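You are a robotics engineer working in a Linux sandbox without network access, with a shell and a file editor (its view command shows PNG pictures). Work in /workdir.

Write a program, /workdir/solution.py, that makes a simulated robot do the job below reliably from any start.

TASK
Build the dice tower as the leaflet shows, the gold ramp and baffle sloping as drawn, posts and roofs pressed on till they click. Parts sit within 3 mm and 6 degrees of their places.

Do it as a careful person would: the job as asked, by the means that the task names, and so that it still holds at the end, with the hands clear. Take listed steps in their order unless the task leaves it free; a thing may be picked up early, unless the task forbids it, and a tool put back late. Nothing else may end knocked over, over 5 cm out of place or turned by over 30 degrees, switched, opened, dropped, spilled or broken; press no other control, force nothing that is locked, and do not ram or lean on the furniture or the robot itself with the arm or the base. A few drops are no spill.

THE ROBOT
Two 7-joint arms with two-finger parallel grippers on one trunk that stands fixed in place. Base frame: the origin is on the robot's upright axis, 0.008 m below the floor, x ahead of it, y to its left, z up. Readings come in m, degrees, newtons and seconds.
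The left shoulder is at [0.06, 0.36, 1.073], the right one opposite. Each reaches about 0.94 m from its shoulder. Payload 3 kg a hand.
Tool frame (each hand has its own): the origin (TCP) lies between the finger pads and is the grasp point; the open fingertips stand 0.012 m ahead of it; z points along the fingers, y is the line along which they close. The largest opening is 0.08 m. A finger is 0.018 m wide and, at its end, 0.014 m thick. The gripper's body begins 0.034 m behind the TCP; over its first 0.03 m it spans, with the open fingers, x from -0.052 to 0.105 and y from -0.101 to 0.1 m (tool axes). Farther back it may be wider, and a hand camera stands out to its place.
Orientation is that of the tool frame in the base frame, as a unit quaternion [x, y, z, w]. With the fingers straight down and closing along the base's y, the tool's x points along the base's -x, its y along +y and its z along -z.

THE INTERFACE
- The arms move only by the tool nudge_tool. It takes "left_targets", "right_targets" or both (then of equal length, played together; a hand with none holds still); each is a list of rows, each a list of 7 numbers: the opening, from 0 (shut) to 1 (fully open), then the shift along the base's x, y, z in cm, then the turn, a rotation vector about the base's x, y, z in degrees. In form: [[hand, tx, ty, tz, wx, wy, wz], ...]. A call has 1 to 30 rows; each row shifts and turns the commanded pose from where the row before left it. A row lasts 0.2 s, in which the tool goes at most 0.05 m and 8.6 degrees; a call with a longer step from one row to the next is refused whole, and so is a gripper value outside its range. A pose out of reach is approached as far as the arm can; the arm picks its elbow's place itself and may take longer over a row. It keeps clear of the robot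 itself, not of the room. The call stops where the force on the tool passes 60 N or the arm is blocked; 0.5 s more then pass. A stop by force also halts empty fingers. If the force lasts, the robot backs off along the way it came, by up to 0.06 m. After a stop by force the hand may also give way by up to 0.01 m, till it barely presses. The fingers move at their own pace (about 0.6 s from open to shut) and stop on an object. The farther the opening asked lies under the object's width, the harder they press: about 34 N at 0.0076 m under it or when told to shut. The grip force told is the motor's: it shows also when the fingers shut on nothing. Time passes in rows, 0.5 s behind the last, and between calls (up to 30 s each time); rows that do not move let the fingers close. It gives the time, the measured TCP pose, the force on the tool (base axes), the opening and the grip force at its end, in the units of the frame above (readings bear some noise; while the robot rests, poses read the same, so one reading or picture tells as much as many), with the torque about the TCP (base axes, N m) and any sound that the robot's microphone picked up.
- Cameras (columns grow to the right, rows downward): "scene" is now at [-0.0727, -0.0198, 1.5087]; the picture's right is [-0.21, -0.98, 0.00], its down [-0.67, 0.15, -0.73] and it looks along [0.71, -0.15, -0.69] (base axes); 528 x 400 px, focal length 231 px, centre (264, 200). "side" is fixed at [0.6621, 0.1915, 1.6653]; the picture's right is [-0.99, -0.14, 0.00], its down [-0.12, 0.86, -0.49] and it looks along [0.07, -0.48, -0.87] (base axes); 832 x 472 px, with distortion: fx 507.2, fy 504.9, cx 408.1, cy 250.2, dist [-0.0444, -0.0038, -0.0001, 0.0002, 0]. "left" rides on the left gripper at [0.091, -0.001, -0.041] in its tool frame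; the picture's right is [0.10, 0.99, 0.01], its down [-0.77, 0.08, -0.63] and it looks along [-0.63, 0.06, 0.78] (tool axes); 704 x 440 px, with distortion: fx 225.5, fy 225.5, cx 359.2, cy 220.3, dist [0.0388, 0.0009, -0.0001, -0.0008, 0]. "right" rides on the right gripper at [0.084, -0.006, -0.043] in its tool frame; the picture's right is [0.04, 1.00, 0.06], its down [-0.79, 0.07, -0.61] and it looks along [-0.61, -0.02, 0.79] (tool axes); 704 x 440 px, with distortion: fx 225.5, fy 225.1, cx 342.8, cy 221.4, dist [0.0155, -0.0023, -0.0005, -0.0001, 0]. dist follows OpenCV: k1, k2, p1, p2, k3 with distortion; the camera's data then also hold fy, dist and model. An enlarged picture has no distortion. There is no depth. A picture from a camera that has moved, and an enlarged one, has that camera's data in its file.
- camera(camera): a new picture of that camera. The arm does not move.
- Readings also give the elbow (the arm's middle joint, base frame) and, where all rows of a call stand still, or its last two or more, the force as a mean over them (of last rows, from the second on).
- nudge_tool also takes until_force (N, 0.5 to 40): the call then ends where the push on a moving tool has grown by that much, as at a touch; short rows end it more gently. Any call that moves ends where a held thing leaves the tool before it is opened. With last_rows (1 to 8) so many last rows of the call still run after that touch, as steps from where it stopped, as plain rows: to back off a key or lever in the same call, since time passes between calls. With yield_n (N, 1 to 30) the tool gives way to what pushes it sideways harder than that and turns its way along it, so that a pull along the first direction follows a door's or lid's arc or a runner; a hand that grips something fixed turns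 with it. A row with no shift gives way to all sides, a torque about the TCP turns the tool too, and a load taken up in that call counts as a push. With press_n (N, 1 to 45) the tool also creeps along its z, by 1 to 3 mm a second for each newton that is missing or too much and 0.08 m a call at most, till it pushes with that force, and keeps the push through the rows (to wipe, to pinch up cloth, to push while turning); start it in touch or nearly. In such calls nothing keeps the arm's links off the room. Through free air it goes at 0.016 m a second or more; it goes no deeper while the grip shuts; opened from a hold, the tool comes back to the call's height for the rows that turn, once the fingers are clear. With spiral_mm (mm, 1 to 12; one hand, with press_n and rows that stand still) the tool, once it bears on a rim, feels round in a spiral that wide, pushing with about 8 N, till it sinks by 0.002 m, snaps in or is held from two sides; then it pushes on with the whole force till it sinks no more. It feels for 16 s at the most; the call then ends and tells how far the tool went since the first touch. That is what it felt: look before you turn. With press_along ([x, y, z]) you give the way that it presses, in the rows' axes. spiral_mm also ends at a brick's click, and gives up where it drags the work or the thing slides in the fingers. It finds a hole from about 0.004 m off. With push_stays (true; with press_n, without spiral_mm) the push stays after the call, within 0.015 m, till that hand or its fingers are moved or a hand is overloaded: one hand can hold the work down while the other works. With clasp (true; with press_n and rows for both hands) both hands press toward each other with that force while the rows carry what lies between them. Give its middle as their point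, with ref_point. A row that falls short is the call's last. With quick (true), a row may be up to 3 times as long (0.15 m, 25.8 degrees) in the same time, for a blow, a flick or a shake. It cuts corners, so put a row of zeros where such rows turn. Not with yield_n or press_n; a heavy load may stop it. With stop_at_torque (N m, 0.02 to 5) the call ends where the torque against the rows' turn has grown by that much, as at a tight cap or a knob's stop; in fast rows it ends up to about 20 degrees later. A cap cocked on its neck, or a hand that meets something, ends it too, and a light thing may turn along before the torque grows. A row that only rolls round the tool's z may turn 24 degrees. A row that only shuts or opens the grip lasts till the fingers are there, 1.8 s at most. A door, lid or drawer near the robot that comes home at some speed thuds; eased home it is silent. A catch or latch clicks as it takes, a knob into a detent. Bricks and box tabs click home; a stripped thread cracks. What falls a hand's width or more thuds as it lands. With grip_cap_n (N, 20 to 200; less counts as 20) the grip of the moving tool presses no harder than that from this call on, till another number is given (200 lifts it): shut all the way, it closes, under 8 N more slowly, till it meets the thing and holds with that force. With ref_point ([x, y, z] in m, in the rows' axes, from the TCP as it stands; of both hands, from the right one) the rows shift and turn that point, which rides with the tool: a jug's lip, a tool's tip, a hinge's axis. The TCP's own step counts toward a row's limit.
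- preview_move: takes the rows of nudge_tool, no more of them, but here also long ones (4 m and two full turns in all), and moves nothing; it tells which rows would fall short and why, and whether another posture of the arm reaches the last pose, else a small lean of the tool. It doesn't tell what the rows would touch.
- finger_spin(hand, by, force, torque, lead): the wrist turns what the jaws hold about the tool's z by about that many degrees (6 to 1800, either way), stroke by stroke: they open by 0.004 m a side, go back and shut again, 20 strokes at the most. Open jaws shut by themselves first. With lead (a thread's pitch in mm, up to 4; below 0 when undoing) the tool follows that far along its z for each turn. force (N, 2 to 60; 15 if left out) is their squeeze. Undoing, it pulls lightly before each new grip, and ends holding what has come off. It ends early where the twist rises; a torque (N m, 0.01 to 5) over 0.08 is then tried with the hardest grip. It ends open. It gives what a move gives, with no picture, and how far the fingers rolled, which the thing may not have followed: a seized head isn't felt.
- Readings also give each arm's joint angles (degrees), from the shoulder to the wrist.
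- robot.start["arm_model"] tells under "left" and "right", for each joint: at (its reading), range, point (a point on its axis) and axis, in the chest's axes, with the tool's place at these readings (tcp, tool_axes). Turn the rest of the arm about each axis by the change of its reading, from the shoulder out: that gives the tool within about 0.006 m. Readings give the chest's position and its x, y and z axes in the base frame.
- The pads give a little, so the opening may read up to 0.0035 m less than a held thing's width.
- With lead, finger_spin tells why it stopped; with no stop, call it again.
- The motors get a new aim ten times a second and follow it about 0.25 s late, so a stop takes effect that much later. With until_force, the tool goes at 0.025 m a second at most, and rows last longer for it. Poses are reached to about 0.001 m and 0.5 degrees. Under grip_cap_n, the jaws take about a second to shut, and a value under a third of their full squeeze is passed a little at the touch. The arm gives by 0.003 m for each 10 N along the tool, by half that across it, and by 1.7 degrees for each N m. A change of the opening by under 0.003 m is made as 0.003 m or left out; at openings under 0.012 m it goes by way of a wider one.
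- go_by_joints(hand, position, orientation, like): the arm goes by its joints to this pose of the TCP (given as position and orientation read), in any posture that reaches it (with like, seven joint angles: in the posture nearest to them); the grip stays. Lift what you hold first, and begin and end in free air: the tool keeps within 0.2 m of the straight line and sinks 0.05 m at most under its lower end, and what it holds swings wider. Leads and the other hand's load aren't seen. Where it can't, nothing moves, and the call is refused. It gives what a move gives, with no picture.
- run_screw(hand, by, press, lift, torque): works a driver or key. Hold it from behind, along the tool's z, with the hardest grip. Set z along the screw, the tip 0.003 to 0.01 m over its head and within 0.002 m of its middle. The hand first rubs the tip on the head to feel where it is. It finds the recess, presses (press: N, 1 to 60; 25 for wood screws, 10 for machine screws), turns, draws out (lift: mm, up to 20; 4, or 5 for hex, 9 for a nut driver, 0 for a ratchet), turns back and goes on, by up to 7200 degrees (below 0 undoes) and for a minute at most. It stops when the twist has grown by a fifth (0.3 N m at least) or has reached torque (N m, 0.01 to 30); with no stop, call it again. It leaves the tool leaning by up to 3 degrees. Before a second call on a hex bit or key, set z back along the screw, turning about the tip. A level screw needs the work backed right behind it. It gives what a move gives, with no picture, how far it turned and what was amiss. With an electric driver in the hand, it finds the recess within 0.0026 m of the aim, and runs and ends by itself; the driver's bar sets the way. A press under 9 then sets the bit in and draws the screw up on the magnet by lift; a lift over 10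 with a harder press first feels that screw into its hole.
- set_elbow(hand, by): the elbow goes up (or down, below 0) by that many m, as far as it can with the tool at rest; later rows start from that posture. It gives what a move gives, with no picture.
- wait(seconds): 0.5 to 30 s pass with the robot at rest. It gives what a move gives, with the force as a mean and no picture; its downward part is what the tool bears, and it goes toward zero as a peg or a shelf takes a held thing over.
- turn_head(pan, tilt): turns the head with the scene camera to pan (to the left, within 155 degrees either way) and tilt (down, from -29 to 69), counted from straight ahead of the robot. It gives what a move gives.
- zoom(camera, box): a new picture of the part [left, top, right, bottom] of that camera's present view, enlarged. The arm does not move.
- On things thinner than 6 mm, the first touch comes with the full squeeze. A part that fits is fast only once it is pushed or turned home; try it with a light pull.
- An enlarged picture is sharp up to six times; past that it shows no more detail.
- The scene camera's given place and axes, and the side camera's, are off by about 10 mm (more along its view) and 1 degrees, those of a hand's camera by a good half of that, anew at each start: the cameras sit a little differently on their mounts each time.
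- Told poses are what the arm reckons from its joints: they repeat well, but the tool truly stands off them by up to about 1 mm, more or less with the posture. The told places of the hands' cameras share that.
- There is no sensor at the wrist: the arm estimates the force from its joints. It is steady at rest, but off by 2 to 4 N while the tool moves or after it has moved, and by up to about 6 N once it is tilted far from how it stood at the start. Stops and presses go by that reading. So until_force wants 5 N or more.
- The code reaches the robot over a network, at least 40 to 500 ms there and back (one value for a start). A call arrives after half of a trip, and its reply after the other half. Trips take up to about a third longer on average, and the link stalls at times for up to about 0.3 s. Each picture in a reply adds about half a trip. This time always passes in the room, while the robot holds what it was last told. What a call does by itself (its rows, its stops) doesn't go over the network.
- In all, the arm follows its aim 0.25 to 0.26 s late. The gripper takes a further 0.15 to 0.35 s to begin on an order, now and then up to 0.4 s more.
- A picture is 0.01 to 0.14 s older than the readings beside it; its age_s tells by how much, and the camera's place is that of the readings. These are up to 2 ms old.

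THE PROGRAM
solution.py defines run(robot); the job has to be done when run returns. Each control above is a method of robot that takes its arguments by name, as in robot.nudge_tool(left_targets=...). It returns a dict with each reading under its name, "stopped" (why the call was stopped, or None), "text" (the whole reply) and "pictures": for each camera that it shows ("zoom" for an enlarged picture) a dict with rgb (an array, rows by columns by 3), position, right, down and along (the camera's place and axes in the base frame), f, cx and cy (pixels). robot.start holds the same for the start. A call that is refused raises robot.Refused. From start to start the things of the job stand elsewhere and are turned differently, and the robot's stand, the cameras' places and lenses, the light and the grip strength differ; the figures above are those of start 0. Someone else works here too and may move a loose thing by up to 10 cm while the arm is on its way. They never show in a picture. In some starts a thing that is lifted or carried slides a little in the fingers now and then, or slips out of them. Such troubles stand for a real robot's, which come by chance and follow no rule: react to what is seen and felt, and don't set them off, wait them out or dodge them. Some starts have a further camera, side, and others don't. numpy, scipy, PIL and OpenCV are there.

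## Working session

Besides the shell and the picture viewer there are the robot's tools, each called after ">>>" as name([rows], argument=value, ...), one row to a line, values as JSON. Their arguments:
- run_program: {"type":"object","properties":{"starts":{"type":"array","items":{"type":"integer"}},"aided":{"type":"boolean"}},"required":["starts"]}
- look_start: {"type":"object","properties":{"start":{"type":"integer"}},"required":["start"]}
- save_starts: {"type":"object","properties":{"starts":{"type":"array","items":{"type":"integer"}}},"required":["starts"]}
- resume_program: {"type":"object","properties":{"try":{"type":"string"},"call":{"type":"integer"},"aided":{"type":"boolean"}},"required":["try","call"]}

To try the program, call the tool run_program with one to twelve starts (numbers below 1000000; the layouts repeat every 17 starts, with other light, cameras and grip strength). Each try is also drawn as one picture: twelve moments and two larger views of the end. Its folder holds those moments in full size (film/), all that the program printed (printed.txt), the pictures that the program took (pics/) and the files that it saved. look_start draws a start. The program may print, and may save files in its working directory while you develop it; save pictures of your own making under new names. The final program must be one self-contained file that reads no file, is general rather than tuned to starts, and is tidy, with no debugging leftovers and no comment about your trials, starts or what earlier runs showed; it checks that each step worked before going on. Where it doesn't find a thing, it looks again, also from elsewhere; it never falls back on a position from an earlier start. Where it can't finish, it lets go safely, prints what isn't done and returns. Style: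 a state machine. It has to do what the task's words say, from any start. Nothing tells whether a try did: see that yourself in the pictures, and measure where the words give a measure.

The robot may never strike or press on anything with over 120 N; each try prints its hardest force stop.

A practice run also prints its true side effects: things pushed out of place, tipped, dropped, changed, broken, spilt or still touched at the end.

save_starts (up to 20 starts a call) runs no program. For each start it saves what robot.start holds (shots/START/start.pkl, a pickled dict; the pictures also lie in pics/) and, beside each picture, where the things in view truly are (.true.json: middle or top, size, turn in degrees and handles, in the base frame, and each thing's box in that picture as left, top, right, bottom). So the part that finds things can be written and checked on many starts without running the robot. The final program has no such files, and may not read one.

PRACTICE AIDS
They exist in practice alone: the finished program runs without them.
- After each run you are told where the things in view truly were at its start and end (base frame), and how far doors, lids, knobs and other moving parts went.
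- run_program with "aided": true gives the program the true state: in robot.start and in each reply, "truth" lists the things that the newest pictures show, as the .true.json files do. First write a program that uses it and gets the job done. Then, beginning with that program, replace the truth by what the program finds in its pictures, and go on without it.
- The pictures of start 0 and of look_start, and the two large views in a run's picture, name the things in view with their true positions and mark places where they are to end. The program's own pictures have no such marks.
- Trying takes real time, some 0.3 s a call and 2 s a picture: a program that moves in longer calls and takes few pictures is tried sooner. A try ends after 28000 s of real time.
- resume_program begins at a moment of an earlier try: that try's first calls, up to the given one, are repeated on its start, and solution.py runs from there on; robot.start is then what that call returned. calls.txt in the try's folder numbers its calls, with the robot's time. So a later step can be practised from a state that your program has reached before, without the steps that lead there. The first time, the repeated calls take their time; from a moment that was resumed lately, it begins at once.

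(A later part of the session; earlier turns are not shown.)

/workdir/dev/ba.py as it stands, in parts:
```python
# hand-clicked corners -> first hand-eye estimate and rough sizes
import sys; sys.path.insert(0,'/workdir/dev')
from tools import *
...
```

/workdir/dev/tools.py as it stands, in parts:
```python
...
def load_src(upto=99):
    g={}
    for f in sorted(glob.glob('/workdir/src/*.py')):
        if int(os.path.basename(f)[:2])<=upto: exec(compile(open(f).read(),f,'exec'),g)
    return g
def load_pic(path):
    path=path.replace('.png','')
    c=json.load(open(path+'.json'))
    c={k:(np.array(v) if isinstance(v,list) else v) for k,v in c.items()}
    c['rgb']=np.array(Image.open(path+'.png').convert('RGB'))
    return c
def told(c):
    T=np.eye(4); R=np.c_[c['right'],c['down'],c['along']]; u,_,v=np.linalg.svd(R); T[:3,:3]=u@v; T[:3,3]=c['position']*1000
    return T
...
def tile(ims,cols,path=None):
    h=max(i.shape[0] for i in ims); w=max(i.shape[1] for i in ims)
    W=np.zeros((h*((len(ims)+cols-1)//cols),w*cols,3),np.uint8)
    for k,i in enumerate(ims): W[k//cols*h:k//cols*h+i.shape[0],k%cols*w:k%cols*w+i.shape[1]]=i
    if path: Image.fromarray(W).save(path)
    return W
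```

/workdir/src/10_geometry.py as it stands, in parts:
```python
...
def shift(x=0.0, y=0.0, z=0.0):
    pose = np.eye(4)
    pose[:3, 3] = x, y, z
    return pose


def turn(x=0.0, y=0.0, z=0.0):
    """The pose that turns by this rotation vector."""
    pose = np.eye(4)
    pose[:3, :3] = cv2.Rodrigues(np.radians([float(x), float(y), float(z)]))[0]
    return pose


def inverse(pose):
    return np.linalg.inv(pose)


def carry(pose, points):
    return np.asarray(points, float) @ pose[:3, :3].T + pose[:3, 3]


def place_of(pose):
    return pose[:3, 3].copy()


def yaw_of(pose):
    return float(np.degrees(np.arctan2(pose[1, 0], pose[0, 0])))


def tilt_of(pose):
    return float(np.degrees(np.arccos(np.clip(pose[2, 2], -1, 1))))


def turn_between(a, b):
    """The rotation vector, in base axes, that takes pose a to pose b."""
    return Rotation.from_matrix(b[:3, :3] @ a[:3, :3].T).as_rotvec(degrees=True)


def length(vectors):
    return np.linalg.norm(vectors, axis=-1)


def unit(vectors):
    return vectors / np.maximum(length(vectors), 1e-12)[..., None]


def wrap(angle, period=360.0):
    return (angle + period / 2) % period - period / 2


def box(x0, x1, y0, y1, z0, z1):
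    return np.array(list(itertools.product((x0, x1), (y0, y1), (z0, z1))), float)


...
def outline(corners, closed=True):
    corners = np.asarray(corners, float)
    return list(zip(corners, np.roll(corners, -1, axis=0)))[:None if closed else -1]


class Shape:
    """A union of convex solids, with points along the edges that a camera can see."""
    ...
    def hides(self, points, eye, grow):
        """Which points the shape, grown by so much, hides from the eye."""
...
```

```bash
cd /workdir && cut -c1-220 runs/007_start17/printed.txt | grep -v name | head -64 | cut -c1-190; python3 - <<'E'
import pickle,numpy as np,sys
sys.path.insert(0,'dev')
from tools import *
from scipy.spatial.transform import Rotation as R
for s in [17,34]:
    L=pickle.load(open(f'runs/007_start{s}/log.pkl','rb'))
    print([p['tag'] for p in L]); print({(t['name'],tuple(t['centre']),tuple(t['size'])) for p in L for t in p['truth'] if not any(k in t['name'] for k in('wall','post','dice','crown','court'))})
M=[]
for d in glob.glob('shots/*/start.pkl'):
    st=pickle.load(open(d,'rb'))
    for h in('left','right'):
        c=st['pictures'][h]; Rm=R.from_quat(st[h+'_orientation']).as_matrix()
        M.append(np.r_[Rm.T@(c['position']-st[h+'_position'])*1000,Rm.T@c['along'],Rm.T@c['right'],c['f'],c['cx'],c['cy'],c['dist'][0]])
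M=np.array(M); np.set_printoptions(suppress=True,precision=2,linewidth=200); print(M.min(0));print(M.mean(0));print(M.max(0))
E
```

```text
 left t 2.0 p [ 599.8  200.5 1050.3] err [-0.2  0.5  0.3] [-0.1 -0.1  0.1] F [0.8, -0.4, -0.5] w 0.0801 0.0  
 right t 4.4 p [ 699.7 -350.7  980.2] err [-0.3 -0.7  0.2] [0.  0.1 0. ] F [-0.2, -0.3, 1.1] w 0.0801 0.1  
wait right t 5.5 p [ 699.4 -350.9  980.2] err [-0.6 -0.9  0.2] [ 0.  -0.1  0. ] F [0.5, -0.9, -0.5] w 0.0801 0.1  
wait right t 6.6 p [ 699.4 -350.9  980.2] err [-0.6 -0.9  0.2] [ 0.  -0.1  0. ] F [0.5, -0.9, -0.5] w 0.0801 0.1  
wait right t 7.7 p [ 699.4 -350.9  980.2] err [-0.6 -0.9  0.2] [ 0.  -0.1  0. ] F [0.4, -0.9, -0.6] w 0.0801 0.0  
 right t 9.3 p [ 699.4 -350.9  980.2] err [-0.6 -0.9  0.2] [ 0.  -0.1  0. ] F [0.3, -0.9, -0.6] w 0.0801 0.2  
refused 457.90134728900534 is not a number from 0 to 440
 right t 11.4 p [ 699.4 -350.9  980.2] err [-0.6 -0.9  0.2] [ 0.  -0.1  0. ] F [0.4, -1.0, -0.6] w 0.0399 0.1  
refused 457.90134728900534 is not a number from 0 to 440
 right t 13.5 p [ 699.4 -350.9  980.2] err [-0.6 -0.9  0.2] [ 0.  -0.1  0. ] F [0.3, -0.9, -0.6] w 0.0101 0.2  
refused 457.90134728900534 is not a number from 0 to 440
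 right t 15.6 p [ 699.4 -350.9  980.2] err [-0.6 -0.9  0.2] [ 0.  -0.1  0. ] F [0.4, -0.9, -0.4] w 0.0 26.4  
refused 457.90134728900534 is not a number from 0 to 440
 right t 17.3 p [ 699.4 -351.   980.2] err [-0.6 -1.   0.2] [ 0.  -0.1  0. ] F [0.4, -1.0, -0.5] w 0.0798 0.1  
 right t 21.3 p [ 740.3 -331.5  931.3] err [ 0.3 -1.5  1.3] [-0.2  0.   0.2] F [-1.8, 0.2, 1.2] w 0.0798 0.0  
 right t 24.3 p [ 740.2 -331.4  930.9] err [ 0.2 -1.4  0.9] [-0.2 -0.1 -0.1] F [-0.6, 1.8, 0.1] w 0.0798 0.1  
 right t 27.2 p [ 739.8 -330.5  930.9] err [-0.2 -0.5  0.9] [-0.1 -0.2 -0.1] F [0.4, -0.7, 0.6] w 0.0798 0.1  
 right t 30.2 p [ 739.8 -330.5  930.6] err [-0.2 -0.5  0.6] [-0.3  0.  -0.1] F [1.2, 0.6, 0.2] w 0.0798 0.1  
 right t 33.1 p [ 739.8 -330.6  930.6] err [-0.2 -0.6  0.6] [-0.1 -0.2  0.1] F [0.3, 0.5, 0.1] w 0.0798 0.1  
 right t 36.1 p [ 740.5 -331.3  930.7] err [ 0.5 -1.3  0.7] [-0.1  0.  -0. ] F [0.0, -2.4, 0.2] w 0.0798 0.2  
 right t 39.1 p [ 740.6 -330.9  930.7] err [ 0.6 -0.9  0.7] [-0.1 -0.2 -0.2] F [-0.4, -1.8, 0.8] w 0.0798 0.0  
 right t 43.4 p [ 770.8 -405.2  961.6] err [-0.6 -0.4  0.8] [ 0.   0.1 -0.2] F [2.5, -1.2, 0.8] w 0.0798 0.2  
 right t 47.4 p [ 656.3 -311.3  951.9] err [0.2 0.1 0.2] [-0.2 -0.  -0.2] F [1.4, -0.6, 1.8] w 0.0798 0.0  
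 right t 51.3 p [ 766.1 -230.8  968.6] err [-0.5  0.3  0.3] [-0.3  0.1 -0. ] F [-0.7, 0.5, 1.7] w 0.0798 0.0  
 right t 53.9 p [ 801.  -281.5  972.4] err [-23.7  29.9  -3. ] [-10.3 -10.5 -32.7] F [1.5, 0.0, -1.7] w 0.0798 0.1  ['right hand out of reach, approached as far as the arm can: row 8 (row 8:
 right t 56.4 p [ 757.4 -195.8  935.7] err [ 0.2 -0.3  0.5] [-0.   0.  -0.2] F [1.9, 0.3, 1.0] w 0.0798 0.1  
 right t 60.3 p [ 708.4 -181.9  953.4] err [-0.1 -0.   1.5] [ 0.1  0.  -0.2] F [1.1, -1.3, 0.7] w 0.0798 0.1  
 right t 64.3 p [ 679.4 -189.3  949.5] err [-0.5 -0.8  0.7] [ 0.1  0.2 -0.2] F [1.8, -1.3, 1.9] w 0.0798 0.0  
 right t 69.5 p [ 697.  -203.9  953.3] err [-1.5 -0.4  1.7] [ 0.1 -0.1  0. ] F [1.1, -0.4, 0.2] w 0.0798 0.0  
 right t 73.4 p [ 692.4 -185.7  952.5] err [-1.1 -0.2  0.9] [ 0.  -0.1  0.1] F [-0.6, 0.1, 1.9] w 0.0798 0.1  
 right t 78.2 p [ 696.9 -251.8  939.6] err [-0.8 -0.9  0.2] [-0.1 -0.1 -0.1] F [0.6, -0.6, -0.1] w 0.0798 0.0  
 right t 81.5 p [ 780.1 -438.6  979. ] err [-15.4  33.7  -6.3] [ 5.1 -6.2 11.2] F [1.3, -1.6, -0.8] w 0.0798 0.0  ['right hand out of reach, approached as far as the arm can: row 11 (row 11:
 right t 83.2 p [ 765.  -550.1  946.5] err [ 22.  222.9  61.6] [ 3.2 -1.3  7.8] F [0.6, 0.9, -1.7] w 0.0798 0.1  ['right hand out of reach, approached as far as the arm can: row 4 (row 4: th
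 right t 87.3 p [ 693.9 -744.5  891.2] err [-0.1  0.4  0.7] [ 0.2 -0.1 -0.2] F [-0.6, 0.9, 1.0] w 0.0798 0.0  
 right t 91.3 p [ 660.1 -772.6  889.2] err [-0.1  0.4  1.4] [-0.3  0.1 -0.3] F [-0.7, -0.6, 0.4] w 0.0798 0.1  
 right t 95.2 p [ 699.4 -770.   893.4] err [-0.6  1.2  0.6] [-0.   0.2 -0.3] F [-0.3, 0.0, 0.0] w 0.0798 0.0  
 right t 98.6 p [ 676.5 -758.4  891.5] err [-0.1  0.9  0.6] [ 0.  -0.2 -0.5] F [0.8, -0.2, 0.5] w 0.0798 0.1  
 right t 101.4 p [ 604.8 -544.4  896.2] err [-0.4  0.5  0.4] [-0.  -0.  -0.1] F [-0.4, -1.4, 1.3] w 0.0798 0.0  
refused -75.0557589491842 is not a number from 0 to 440
 right t 105.4 p [ 617.4 -558.8  896.6] err [0.  0.2 0.4] [-0.2 -0.  -0.2] F [0.6, 0.8, 0.6] w 0.0798 0.0  
 right t 109.5 p [ 670.7 -567.8  880.4] err [-0.5  0.3  0. ] [-0.   0.2 -0.1] F [0.8, 0.0, 0.3] w 0.0798 0.0  
 right t 112.6 p [ 580.4 -545.9  890.2] err [ 0.1 -0.4 -0.3] [ 0.2  0.2 -0.1] F [-0.6, -0.9, 1.6] w 0.0798 0.0  
 right t 116.7 p [ 615.  -543.3  896.5] err [ 0.4 -0.3  0.3] [ 0.  -0.1 -0.1] F [-1.7, 0.1, -0.3] w 0.0798 0.2  
 right t 120.8 p [ 709.5 -577.9  896.5] err [-0.3  0.2  0.7] [-0.1  0.1 -0.1] F [-0.4, 0.3, -0.6] w 0.0798 0.1  
 right t 124.3 p [ 576.7 -352.5  871.7] err [-0.   0.   0.5] [ 0.1  0.1 -0.3] F [0.5, -0.6, 0.3] w 0.0798 0.1  
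 right t 128.3 p [ 629.6 -363.2  861.1] err [0.5 0.1 1.1] [-0.2  0.1 -0.3] F [-0.7, -0.2, -1.5] w 0.0798 0.2  
 right t 130.9 p [ 563.1 -363.2  870.9] err [0.2 0.1 0.8] [-0.2  0.3 -0.5] F [2.0, -0.2, -0.2] w 0.0798 0.1  
 right t 134.9 p [ 583.  -366.9  871.8] err [-0.3  0.6  0.6] [-0.3  0.1 -0.4] F [-0.1, 0.3, -0.7] w 0.0798 0.0  
 right t 138.2 p [ 500.7 -449.5 1050.6] err [0.7 0.5 0.6] [-0.1  0.  -0.5] F [-0.2, 0.8, 1.8] w 0.0798 0.1  
 left t 140.9 p [745.6  75.1 911.7] err [-18.8  14.9  16.4] [-0.2 -2.2 -0.1] F [0.1, 0.6, 0.4] w 0.0801 0.1  ['left hand out of reach, approached as far as the arm can: row 7 (row 7: the arm
 left t 145.1 p [713.7  70.5 905.1] err [ 0.5 -0.2 -1.1] [-0.2 -0.2  0. ] F [-0.1, -0.2, 0.7] w 0.0801 0.1  
 left t 149.2 p [674.   60.1 903.3] err [ 0.8 -0.1 -0.7] [ 0.   0.1 -0.1] F [0.7, -0.5, -1.1] w 0.0801 0.1  
 left t 153.3 p [697.7  59.6 907. ] err [ 0.9 -0.3 -0.2] [ 0.2  0.3 -0.1] F [-0.3, -0.1, 0.1] w 0.0801 0.0  
refused -5.731647667758935 is not a number from 0 to 440
 left t 155.5 p [697.1  52.4 907.1] err [ 1.3  7.1 -0.1] [ -0.   -0.1 -44.3] F [-0.5, -0.1, 0.1] w 0.0801 0.0  ['left hand out of reach, approached as far as the arm can: row 6 (row 6: joint
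refused -100.46588021377406 is not a number from 0 to 440
 left t 157.4 p [697.2  53.4 907. ] err [ 0.1  1.  -0.1] [0.1 0.1 0. ] F [-0.4, -0.2, 0.0] w 0.0801 0.0  
refused 560.9910500817106 is not a number from 0 to 440
 left t 159.5 p [697.2  53.4 907. ] err [ 0.1  1.  -0.1] [0.1 0.1 0. ] F [-0.4, -0.2, 0.0] w 0.0399 0.0  
refused 560.9910500817106 is not a number from 0 to 440
 left t 161.6 p [697.2  53.5 907. ] err [ 0.1  1.1 -0.1] [0.1 0.1 0. ] F [-0.5, -0.1, 0.0] w 0.0101 0.1  
refused 560.9910500817103 is not a number from 0 to 440
 left t 163.7 p [697.2  53.5 907. ] err [ 0.1  1.1 -0.1] [0.1 0.1 0. ] F [-0.5, -0.1, 0.0] w 0.0 26.8  
refused 560.9910500817103 is not a number from 0 to 440
['court', 'court', 'court', 'court', 'court', 'court', 'court', 'court', 'court', 'court', 'court', 'post', 'post', 'post', 'post', 'post', 'postfull', 'roofs', 'crown', 'crown', 'crown', 'crown', 'crown', 'wall', 'wall', 'rack', 'wall', 'rack', 'wall', 'rack', 'wall', 'rack', 'gate', 'roof', 'roof', 'roof', 'roof', 'baffle', 'ramp', 'baffle', 'ramp', 'baffle', 'ramp', 'baffle', 'baffle']
set()
['court', 'court', 'court', 'court', 'court', 'court', 'court', 'court', 'court', 'court', 'court', 'post', 'post', 'post', 'post', 'post', 'postfull', 'crown', 'crown', 'crown', 'crown', 'wall', 'wall', 'rack', 'wall', 'rack', 'wall', 'rack', 'wall', 'rack', 'gate', 'roof', 'roof', 'roof', 'roof', 'baffle', 'ramp', 'baffle', 'ramp', 'baffle', 'ramp', 'baffle', 'ramp', 'baffle']
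set()
[ 82.7   -6.02 -48.09  -0.63  -0.06   0.78  -0.09   0.99  -0.1  173.5  330.9  206.8   -0.  ]
[ 89.06  -0.07 -44.6   -0.57  -0.     0.82   0.01   1.     0.01 225.12 349.84 219.75   0.04]
[ 95.     6.8  -41.2   -0.49   0.07   0.87   0.1    1.     0.1  295.2  373.1  231.7    0.07]
```

```bash
cd /workdir && cat > src/30_vision.py <<'E'


# ------------------------------------------------------------------ vision

SLANTS = 12


class View:
    """An enlarged picture with the pose of the camera that took it."""

    def __init__(self, picture, pose):
        self.pose = pose
        self.focal = float(picture['f'])
        self.centre = np.array([picture['cx'], picture['cy']]) - 0.5
        self.image = cv2.GaussianBlur(np.asarray(picture['rgb'], np.float32), (0, 0), 0.9)
        self.size = np.array(self.image.shape[1::-1])
        dx = cv2.Sobel(self.image, cv2.CV_32F, 1, 0) / 8
        dy = cv2.Sobel(self.image, cv2.CV_32F, 0, 1) / 8
        steepness = np.sqrt((dx * dx + dy * dy).sum(2))
        unclipped = self.image.max(2) < 250
        self.faintest = max(1.5, 3.0 * float(np.median(steepness[unclipped]))) if unclipped.any() else 1.5
        self.gaps = self._gaps_to_edges(dx, dy)

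    def _gaps_to_edges(self, dx, dy):
        """For each slant, the distance in quarter pixels to the nearest edge of about that slant."""
        edges = cv2.Canny((dx * 64).astype(np.int16), (dy * 64).astype(np.int16),
                          50 * self.faintest, 100 * self.faintest, L2gradient=True) > 0
        across = 0.5 * np.arctan2(2 * (dx * dy).sum(2), (dx * dx - dy * dy).sum(2)) * SLANTS / np.pi
        gaps = []
        for slant in range(SLANTS):
            alike = edges & (abs(wrap(across - slant, SLANTS)) < 1)
            gap = cv2.distanceTransform((~alike).astype(np.uint8), cv2.DIST_L2, 3)
            gaps.append((np.minimum(gap, 63) * 4).astype(np.uint8))
        return np.array(gaps)

    @property
    def eye(self):
        return place_of(self.pose)

    def flatten(self, points):
        """Pixels of points that are given in the camera's frame."""
        return self.centre + self.focal * points[..., :2] / np.maximum(points[..., 2:], 1.0)

    def project(self, points):
        return self.flatten(carry(inverse(self.pose), points))

    def shows(self, pixels, margin=3):
        return ((pixels >= margin) & (pixels <= self.size - 1 - margin)).all(-1)

    def on_level(self, pixels, z):
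        """Where the rays through these pixels meet the level z."""
        flat = (np.asarray(pixels, float) - self.centre) / self.focal
        rays = np.concatenate([flat, np.ones_like(flat[..., :1])], -1) @ self.pose[:3, :3].T
        return self.eye + rays * (z - self.eye[2]) / np.minimum(rays[..., 2:], -1e-3)

    def sample(self, pixels, image=None):
        grid = np.asarray(pixels, np.float32).reshape(len(pixels), -1, 2)
        image = self.image if image is None else image
        values = cv2.remap(image, grid, None, cv2.INTER_LINEAR, borderMode=cv2.BORDER_REPLICATE)
        return values.reshape(np.shape(pixels)[:-1] + image.shape[2:])

    def edges_near(self, pixels, normals, reach):
        """The offset along each normal to the likeliest edge, and whether there is one."""
        steps = np.arange(-np.ceil(reach) - 2, np.ceil(reach) + 2.5)
        line = pixels[:, None] + steps[:, None] * normals[:, None]
        aside = normals[:, None, ::-1] * [-1.5, 1.5]
        profile = (self.sample(line - aside) + self.sample(line) + self.sample(line + aside)) / 3
        slope = length(profile[:, 2:] - profile[:, :-2]) / 2
        before, peak, after = slope[:, :-2], slope[:, 1:-1], slope[:, 2:]
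        offsets = steps[2:-2] + 0.5 * (before - after) / np.minimum(before - 2 * peak + after, -1e-6)
        likely = (peak >= before) & (peak > after) & (peak > self.faintest) & (abs(offsets) <= reach)
        merit = np.where(likely, peak / (peak + 4 * self.faintest) * np.exp(-(offsets / reach) ** 2), 0)
        rows, best = np.arange(len(pixels)), merit.argmax(1)
        found = merit[rows, best] > 0
        return np.where(found, offsets[rows, best], 0), found


def visible_edges(shape, pose, view, others=()):
    """The indices of the edge points that the view shows, with other (shape, pose) pairs about."""
    eye = carry(inverse(pose), view.eye)
    sight = unit(eye - shape.points)
    a, b = (sight * shape.face_a).sum(1), (sight * shape.face_b).sum(1)
    facing = np.where(shape.smooth, a * b < 0, np.maximum(a, b) > 0.05) | shape.drawn
    chosen = np.flatnonzero(facing & view.shows(view.project(carry(pose, shape.points))))
    chosen = chosen[~shape.hides(shape.points[chosen], eye, -0.1)]
    for other, other_pose in others:
        back = inverse(other_pose)
        chosen = chosen[~other.hides(carry(back @ pose, shape.points[chosen]), carry(back, view.eye), 0.4)]
    return chosen


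def pixels_and_normals(view, to_camera, points, tangents):
    """Where edge points appear, and the edges' normals there; to_camera may be a stack of poses."""
    axes = np.swapaxes(to_camera[..., :3, :3], -1, -2)
    seen = points @ axes + to_camera[..., None, :3, 3]
    pixels = view.flatten(seen)
    along = unit(view.flatten(seen + 0.2 * tangents @ axes) - pixels)
    return pixels, along[..., ::-1] * [-1, 1]


def adjust(sightings, spread, reaches):
    """Least squares on edges. A sighting is (view, points, tangents, to_camera(values)).

    The values start at zero and are held to it by their spread. Returns them,
    and for each sighting which of its points lie on an edge in the end.
    """
    spread = np.asarray(spread, float)
    free = np.flatnonzero(spread > 0)
    values = np.zeros(len(spread))
    for reach in reaches:
        slopes, errors, weights, matched = [], [], [], []
        for view, points, tangents, to_camera in sightings:
            now = to_camera(values)
            pixels, normals = pixels_and_normals(view, now, points, tangents)
            per_mm = view.focal / max(carry(now, points)[:, 2].mean(), 20.0)
            span = max(2.0, reach * per_mm)
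            offsets, found = view.edges_near(pixels, normals, span)
            moved = [view.flatten(carry(to_camera(values + 0.01 * np.eye(len(values))[k]), points)) for k in free]
            slopes.append(np.array([((m - pixels) * normals).sum(1) * 100 for m in moved]).T / span)
            errors.append(offsets / span)
            weights.append(found)
            matched.append(found & (abs(offsets) < max(1.2, 0.3 * per_mm)))
        slopes, errors, found = np.vstack(slopes), np.concatenate(errors), np.concatenate(weights)
        step = np.zeros(len(free))
        for width in (0.8, 0.5, 0.35, 0.3):
            weight = 4.0 * found / (1 + ((errors - slopes @ step) / width) ** 2) ** 2
            step = np.linalg.solve((slopes.T * weight) @ slopes + np.diag(spread[free] ** -2.0),
                                   (slopes.T * weight) @ errors - values[free] / spread[free] ** 2)
        values[free] += step
    return values, matched
E
cat > dev/meas.py <<'E'
import sys; sys.path.insert(0,'/workdir/dev')
from tools import *
globals().update(load_src(30))
from scipy.spatial import cKDTree
np.set_printoptions(suppress=True,precision=2,linewidth=200)
def draw(view,items,rgb=None,k=1,others=()):
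    im=np.clip(view.image,0,255).astype(np.uint8) if rgb is None else rgb.copy()
    im=cv2.resize(im,None,fx=k,fy=k,interpolation=cv2.INTER_CUBIC)
    for shape,pose in items:
        i=visible_edges(shape,pose,view,others)
        for u in (view.project(carry(pose,shape.points[i]))+.5)*k-.5:
            im[int(round(u[1])),int(round(u[0]))]=(255,0,0) 
            if k>1: cv2.circle(im,(int(round(u[0])),int(round(u[1]))),1,(255,0,0),-1)
    return im
def measure(build,par,free,groups,reaches=(3,2,1,.6,.4,.3),camfree=(0,0),posefree=(5,5,5,0,0,5,0),viewfree=(0.3,0.1),spacing=1.5,verbose=True):
    """groups: list of dict(pics, D, pose, scale). Fits shape params + per-group pose/scale/hand-eye + per-view wobble."""
    par=dict(par)
    for g in groups:
        if 'views' not in g: g['views']=[View(p,told(p)@g['D']) for p in g['pics']]
        g.setdefault('wob',np.zeros((len(g['pics']),6))); g.setdefault('scale',1.)
    for reach in reaches:
        S=Shape(*build(**par),spacing=spacing); dP=[]
        for k in free:
            q=dict(par); q[k]+=.004; S2=Shape(*build(**q),spacing=spacing); d,i=cKDTree(S2.points).query(S.points)
            dP.append(np.where(d[:,None]<.03,(S2.points[i]-S.points)/.004,0))
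        n=len(free)+sum(13+6*len(g['pics']) for g in groups)
        sig=np.zeros(n); cur=np.zeros(n); sig[:len(free)]=1; o=len(free); J=[];E=[];W=[];SP=[]
        for g in groups:
            sig[o:o+7]=g.get('posefree',posefree); sig[o+7:o+10]=camfree[0]; sig[o+10:o+13]=camfree[1]; g['o']=o
            for vi,(p,v) in enumerate(zip(g['pics'],g['views'])):
                w=g['wob'][vi]; oo=o+13+6*vi; sig[oo:oo+3]=viewfree[0]; sig[oo+3:oo+6]=viewfree[1]; cur[oo:oo+6]=w
                def cam(x):
                    c=place_of(g['pose']); ww=w+x[13:19]
                    return shift(*(c+ww[:3]))@turn(*ww[3:])@shift(*-c)@told(p)@g['D']@shift(*x[7:10])@turn(*x[10:13])
                def obj(x): return shift(*x[:3])@g['pose']@turn(*x[3:6])@np.diag([g['scale']+x[6]/100]*3+[1])
                z=np.zeros(19); v.pose=cam(z); T=inverse(cam(z))@obj(z)
                i=visible_edges(S,obj(z),v,g['others'](p) if 'others' in g else ())
                if 'keep' in g: i=i[g['keep'](S.points[i])]
                if len(i)<3: continue
                px,nm=pixels_and_normals(v,T,S.points[i],S.tangents[i]); span=max(2,reach*v.focal/carry(T,S.points[i])[:,2].mean())
                off,found=v.edges_near(px,nm,span); j=np.zeros((len(i),n))
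                for k in range(len(free)): j[:,k]=((v.flatten(carry(T,S.points[i]+.01*dP[k][i]))-px)*nm).sum(1)*100
                for k in range(19):
                    x=z.copy(); x[k]=.01
                    j[:,o+k if k<13 else oo+k-13]=((v.flatten(carry(inverse(cam(x))@obj(x),S.points[i]))-px)*nm).sum(1)*100
                J.append(j/span);E.append(off/span);W.append(found);SP.append(np.full(len(i),span))
            o+=13+6*len(g['pics'])
        J=np.vstack(J);E=np.concatenate(E);F=np.concatenate(W);SP=np.concatenate(SP); fr=sig>0; J=J[:,fr]; st=np.zeros(fr.sum())
        for width in (.8,.5,.35,.3):
            w=8*F/(1+((E-J@st)/width)**2)**2
            st=np.linalg.solve((J.T*w)@J+np.diag(sig[fr]**-2.),(J.T*w)@E-cur[fr]/sig[fr]**2)
        x=np.zeros(n); x[fr]=st; r=((E-J@st)*SP)[F]
        for k,name in enumerate(free): par[name]+=x[k]
        for g in groups:
            o=g['o']; g['pose']=shift(*x[o:o+3])@g['pose']@turn(*x[o+3:o+6]); g['scale']+=x[o+6]/100; g['D']=g['D']@shift(*x[o+7:o+10])@turn(*x[o+10:o+13])
            g['wob']+=x[o+13:o+13+6*len(g['pics'])].reshape(-1,6)
    if verbose:
        print('found %.2f medabs %.2f'%(F.mean(),np.median(abs(r))),{k:round(float(v),2) for k,v in par.items()})
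        for g in groups: print(' pose',place_of(g['pose']),'yaw %.2f tilt %.2f scale %.4f'%(yaw_of(g['pose']),tilt_of(g['pose']),g['scale']),'D',place_of(g['D']),turn_between(np.eye(4),g['D']),'wob rms',np.sqrt((g['wob']**2).mean(0)))
    return par
def show(build,par,g,idx,path='v/a.png',cols=2,k=1,spacing=1.5):
    S=Shape(*build(**par),scale=g.get('scale',1),spacing=spacing)
    tile([draw(g['views'][i] if 'views' in g else View(g['pics'][i],told(g['pics'][i])@g['D']),[(S,g['pose'])],g['pics'][i]['rgb'],k) for i in idx],cols,path)
def logs(run,tag): return [p for p in pickle.load(open(f'/workdir/runs/{run}/log.pkl','rb')) if p['tag']==tag]
E
cat > dev/m_court.py <<'E'
from meas import *
def rectm(x,y,a,b,z): return outline([(x-a,y-b,z),(x+a,y-b,z),(x+a,y+b,z),(x-a,y+b,z)])
def court(h,c,s,px,py,x0,x1,t,zw,zm,zf,zb,mw,m0,mp):
    so=[box(-h,h,-h,h,zb,0),box(x0,-h,-h,h,zb,zf),box(x0,x0+t,-h,h,zb,zw)]
    for sg in(-1,1):
        so.append(box(x0,x1,sg*h,sg*(h-t),zb,zw))
        for k in range(4): so.append(box(m0-k*mp-mw,m0-k*mp,sg*h,sg*(h-t),zw,zm))
    for k in range(6):
        y=-h+k*(2*h-mw)/5; so.append(box(x0,x0+t,y,y+mw,zw,zm))
    mk=rectm(0,0,px,py,0)
    for a in(-c,c):
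        for b in(-c,c): mk+=rectm(a,b,s,s,0)
    return so,mk
if __name__=='__main__':
    par=dict(h=54.7,c=37.4,s=9.1,px=26.8,py=24.8,x0=-142,x1=-57,t=5,zw=10,zm=14,zf=-11,zb=-15,mw=12,m0=-57,mp=19.5)
    D,F=pickle.load(open('dev/ba.pkl','rb'))
    G=[dict(pics=[load_pic(f'runs/005_start0/pics/{n}_zoom') for n in ['005','008','012','016','020','024','028']],D=D,pose=F)]
    par=measure(court,par,[k for k in par if k!='zb'],G,camfree=(5,.5))
    S=Shape(*court(**par))
    for run in ['007_start17','007_start34']:
        pics=logs(run,'court'); views=[View(p,told(p)) for p in pics]
        # crude hand-eye start by random search on the edge maps
        rng=np.random.default_rng(0); best=np.zeros(6); idx=[visible_edges(S,G[0]['pose'],v)[::6] for v in views]
        for sg,tol in [(7,5),(3,3),(1.5,1.5),(.7,1)]:
            X=best+np.c_[rng.normal(size=(500,3))*sg,rng.normal(size=(500,3))*sg*.05]; Ds=np.array([inverse(shift(*x[:3])@turn(*x[3:])) for x in X]); sc=0
            for v,i in zip(views,idx):
                px,nm=pixels_and_normals(v,Ds@inverse(v.pose)@G[0]['pose'],S.points[i],S.tangents[i])
                b=np.round(np.arctan2(nm[...,1],nm[...,0])*SLANTS/np.pi).astype(int)%SLANTS; q=np.clip(np.round(px),0,v.size-1).astype(int)
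                sc=sc+np.maximum(0,1-v.gaps[b,q[...,1],q[...,0]]/4/(tol*2.3)).mean(1)
            best=X[sc.argmax()]
        G.append(dict(pics=pics,D=shift(*best[:3])@turn(*best[3:]),pose=G[0]['pose']))
    par=measure(court,par,[k for k in par if k!='zb'],G,camfree=(5,.5),posefree=(5,5,5,1,1,5,0))
    print(G[1]['wob'])
    pickle.dump((par,[(g['D'],g['pose']) for g in G]),open('dev/court.pkl','wb'))
    show(court,par,G[1],[0,3,7,8])
E
PYTHONPATH=dev python3 dev/m_court.py
```

```text
Traceback (most recent call last):
  File "/workdir/dev/m_court.py", line 1, in <module>
    from meas import *
  File "/workdir/dev/meas.py", line 2, in <module>
    from tools import *
  File "/workdir/dev/tools.py", line 2, in <module>
    import numpy as np, cv2
ModuleNotFoundError: No module named 'cv2'
```

View /workdir/v/a.png

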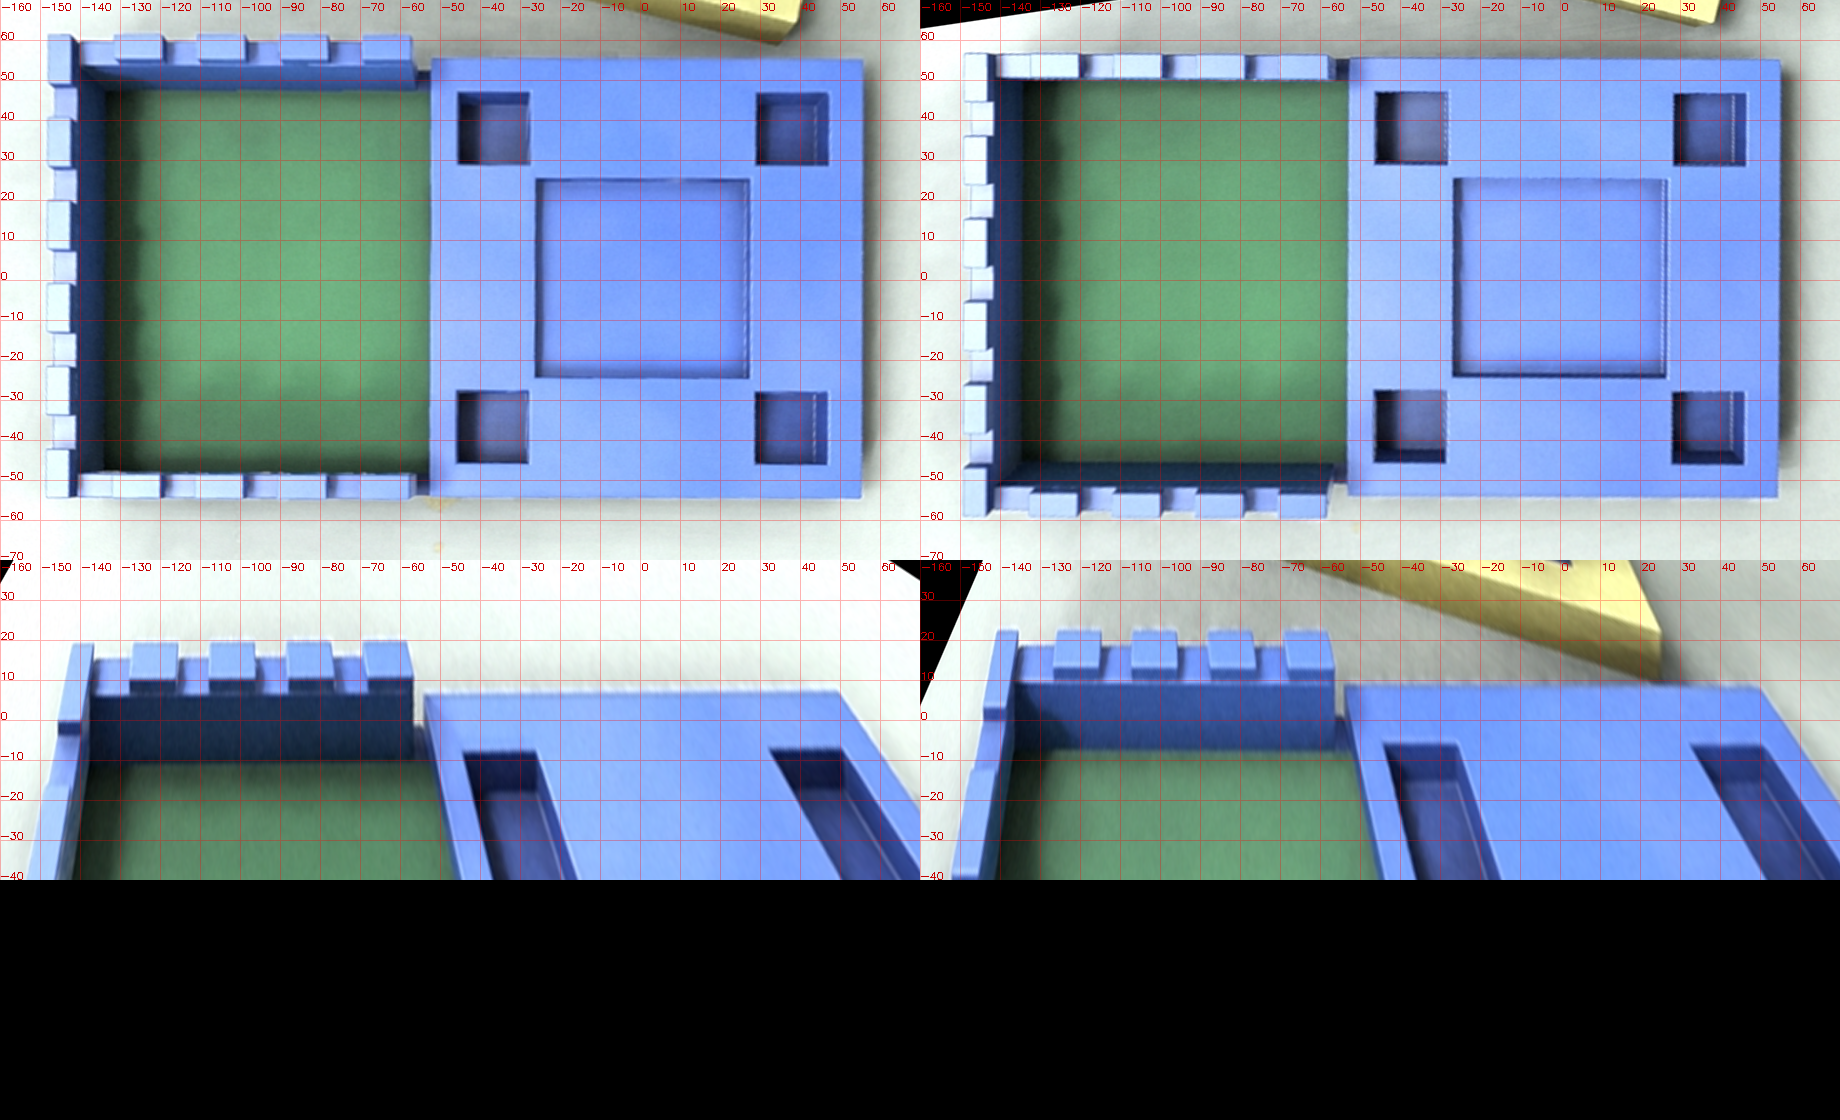

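```bash
cd /workdir && time python3 dev/m_court.py
```

```text
found 0.89 medabs 0.13 {'h': 55.53, 'c': 37.74, 's': 9.2, 'px': 27.22, 'py': 25.36, 'x0': -145.06, 'x1': -57.74, 't': 5.82, 'zw': 9.87, 'zm': 13.86, 'zf': -9.44, 'zb': -15.0, 'mw': 11.66, 'm0': -57.75, 'mp': 19.86}
 pose [ 814.3  -308.51  763.26] yaw -0.11 tilt 0.00 scale 1.0000 D [-7.06  5.4   0.93] [ 0.1   0.38 -0.52] wob rms [0.07 0.11 0.21 0.09 0.07 0.01]
found 0.88 medabs 0.15 {'h': 55.04, 'c': 37.44, 's': 9.17, 'px': 27.01, 'py': 25.16, 'x0': -143.82, 'x1': -57.22, 't': 5.7, 'zw': 9.84, 'zm': 13.79, 'zf': -1.94, 'zb': -15.0, 'mw': 11.54, 'm0': -57.27, 'mp': 19.72}
 pose [ 814.02 -308.66  763.35] yaw -0.36 tilt 0.22 scale 1.0000 D [-6.96  4.54  2.86] [ 0.02  0.31 -0.26] wob rms [0.07 0.12 0.18 0.05 0.02 0.02]
 pose [ 814.09 -309.75  764.55] yaw -0.55 tilt 0.08 scale 1.0000 D [ 0.71 -0.99  5.24] [-0.51 -0.15  0.24] wob rms [0.16 0.14 0.31 0.05 0.04 0.05]
 pose [ 814.16 -309.75  763.78] yaw -0.46 tilt 0.12 scale 1.0000 D [-0.3  -5.6   5.45] [-0.01  0.23 -0.29] wob rms [0.15 0.27 0.32 0.05 0.04 0.04]
[[-0.14 -0.13 -0.53 -0.05 -0.04 -0.04]
 [-0.25 -0.2  -0.45  0.05  0.06 -0.04]
 [-0.02 -0.12  0.05  0.05 -0.   -0.03]
 [-0.08 -0.06 -0.01 -0.08  0.06 -0.01]
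 [-0.07 -0.06 -0.04 -0.04  0.05  0.08]
 [-0.05  0.17 -0.04  0.02 -0.    0.05]
 [ 0.28 -0.1  -0.02  0.05 -0.03 -0.01]
 [ 0.19  0.06  0.69 -0.01  0.04  0.06]
 [-0.11  0.26  0.34  0.   -0.07  0.03]
 [ 0.25  0.12  0.04  0.05 -0.03 -0.07]
 [ 0.    0.06 -0.04 -0.05 -0.02 -0.02]]
real	0m37.442s
user	1m4.649s
sys	0m0.905s
```

```bash
cd /workdir && export OMP_NUM_THREADS=1 OPENBLAS_NUM_THREADS=1 && cat > dev/m2.py <<'E'
from meas import *
from m_court import court
par=dict(h=56,c=38,s=9.3,px=27.5,py=25.5,x0=-146,x1=-58,t=6,zw=10,zm=14,zf=-10,zb=-16,mw=12,m0=-58,mp=20)
_,DP=pickle.load(open('dev/court.pkl','rb'))
P=[[load_pic(f'runs/005_start0/pics/{n}_zoom') for n in ['005','008','012','016','020','024','028']],logs('007_start17','court'),logs('007_start34','court')]
G=[dict(pics=p,D=d,pose=f,scale=.982) for p,(d,f) in zip(P,DP)]
measure(court,par,[],G,camfree=(5,.5),posefree=(5,5,5,1,1,5,0),reaches=(1,.6),spacing=3,verbose=False)
for g in G: g['scale']=.977
par=measure(court,par,[k for k in par if k not in('c',)],G,camfree=(5,.5),posefree=(5,5,5,1,1,5,0),reaches=(1,.6,.4,.3),spacing=2.5)
pickle.dump([(g['D'],g['pose']) for g in G],open('dev/court2.pkl','wb'))
S=Shape(*court(**par),scale=.977)
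ims=[draw(G[1]['views'][7],[(S,G[1]['pose'])],P[1][7]['rgb'])]
ims+=[p['rgb'] for p in logs('007_start17','post')[1:4]+logs('007_start17','postfull')+logs('007_start17','roof')[2:3]+[logs('007_start17','wall')[i] for i in (1,3)]+logs('007_start17','gate')]
tile(ims,3,'v/a.png')
E
time python3 dev/m2.py
```

```text
found 0.88 medabs 0.14 {'h': 55.9, 'c': 38.0, 's': 9.31, 'px': 27.41, 'py': 25.54, 'x0': -145.96, 'x1': -58.11, 't': 5.81, 'zw': 10.06, 'zm': 14.07, 'zf': -7.95, 'zb': -13.68, 'mw': 11.7, 'm0': -58.12, 'mp': 20.01}
 pose [ 813.73 -308.66  763.36] yaw -0.36 tilt 0.24 scale 0.9770 D [-6.86  3.96  4.9 ] [-0.01  0.3  -0.27] wob rms [0.07 0.12 0.16 0.03 0.03 0.02]
 pose [ 813.53 -309.83  763.91] yaw -0.53 tilt 0.08 scale 0.9770 D [ 0.65 -1.92  7.63] [-0.51 -0.15  0.22] wob rms [0.15 0.13 0.25 0.03 0.05 0.03]
 pose [ 813.6  -309.82  763.16] yaw -0.45 tilt 0.13 scale 0.9770 D [-0.36 -6.46  7.86] [-0.02  0.23 -0.3 ] wob rms [0.08 0.19 0.21 0.03 0.03 0.03]
real	0m12.882s
user	0m12.430s
sys	0m0.491s
```

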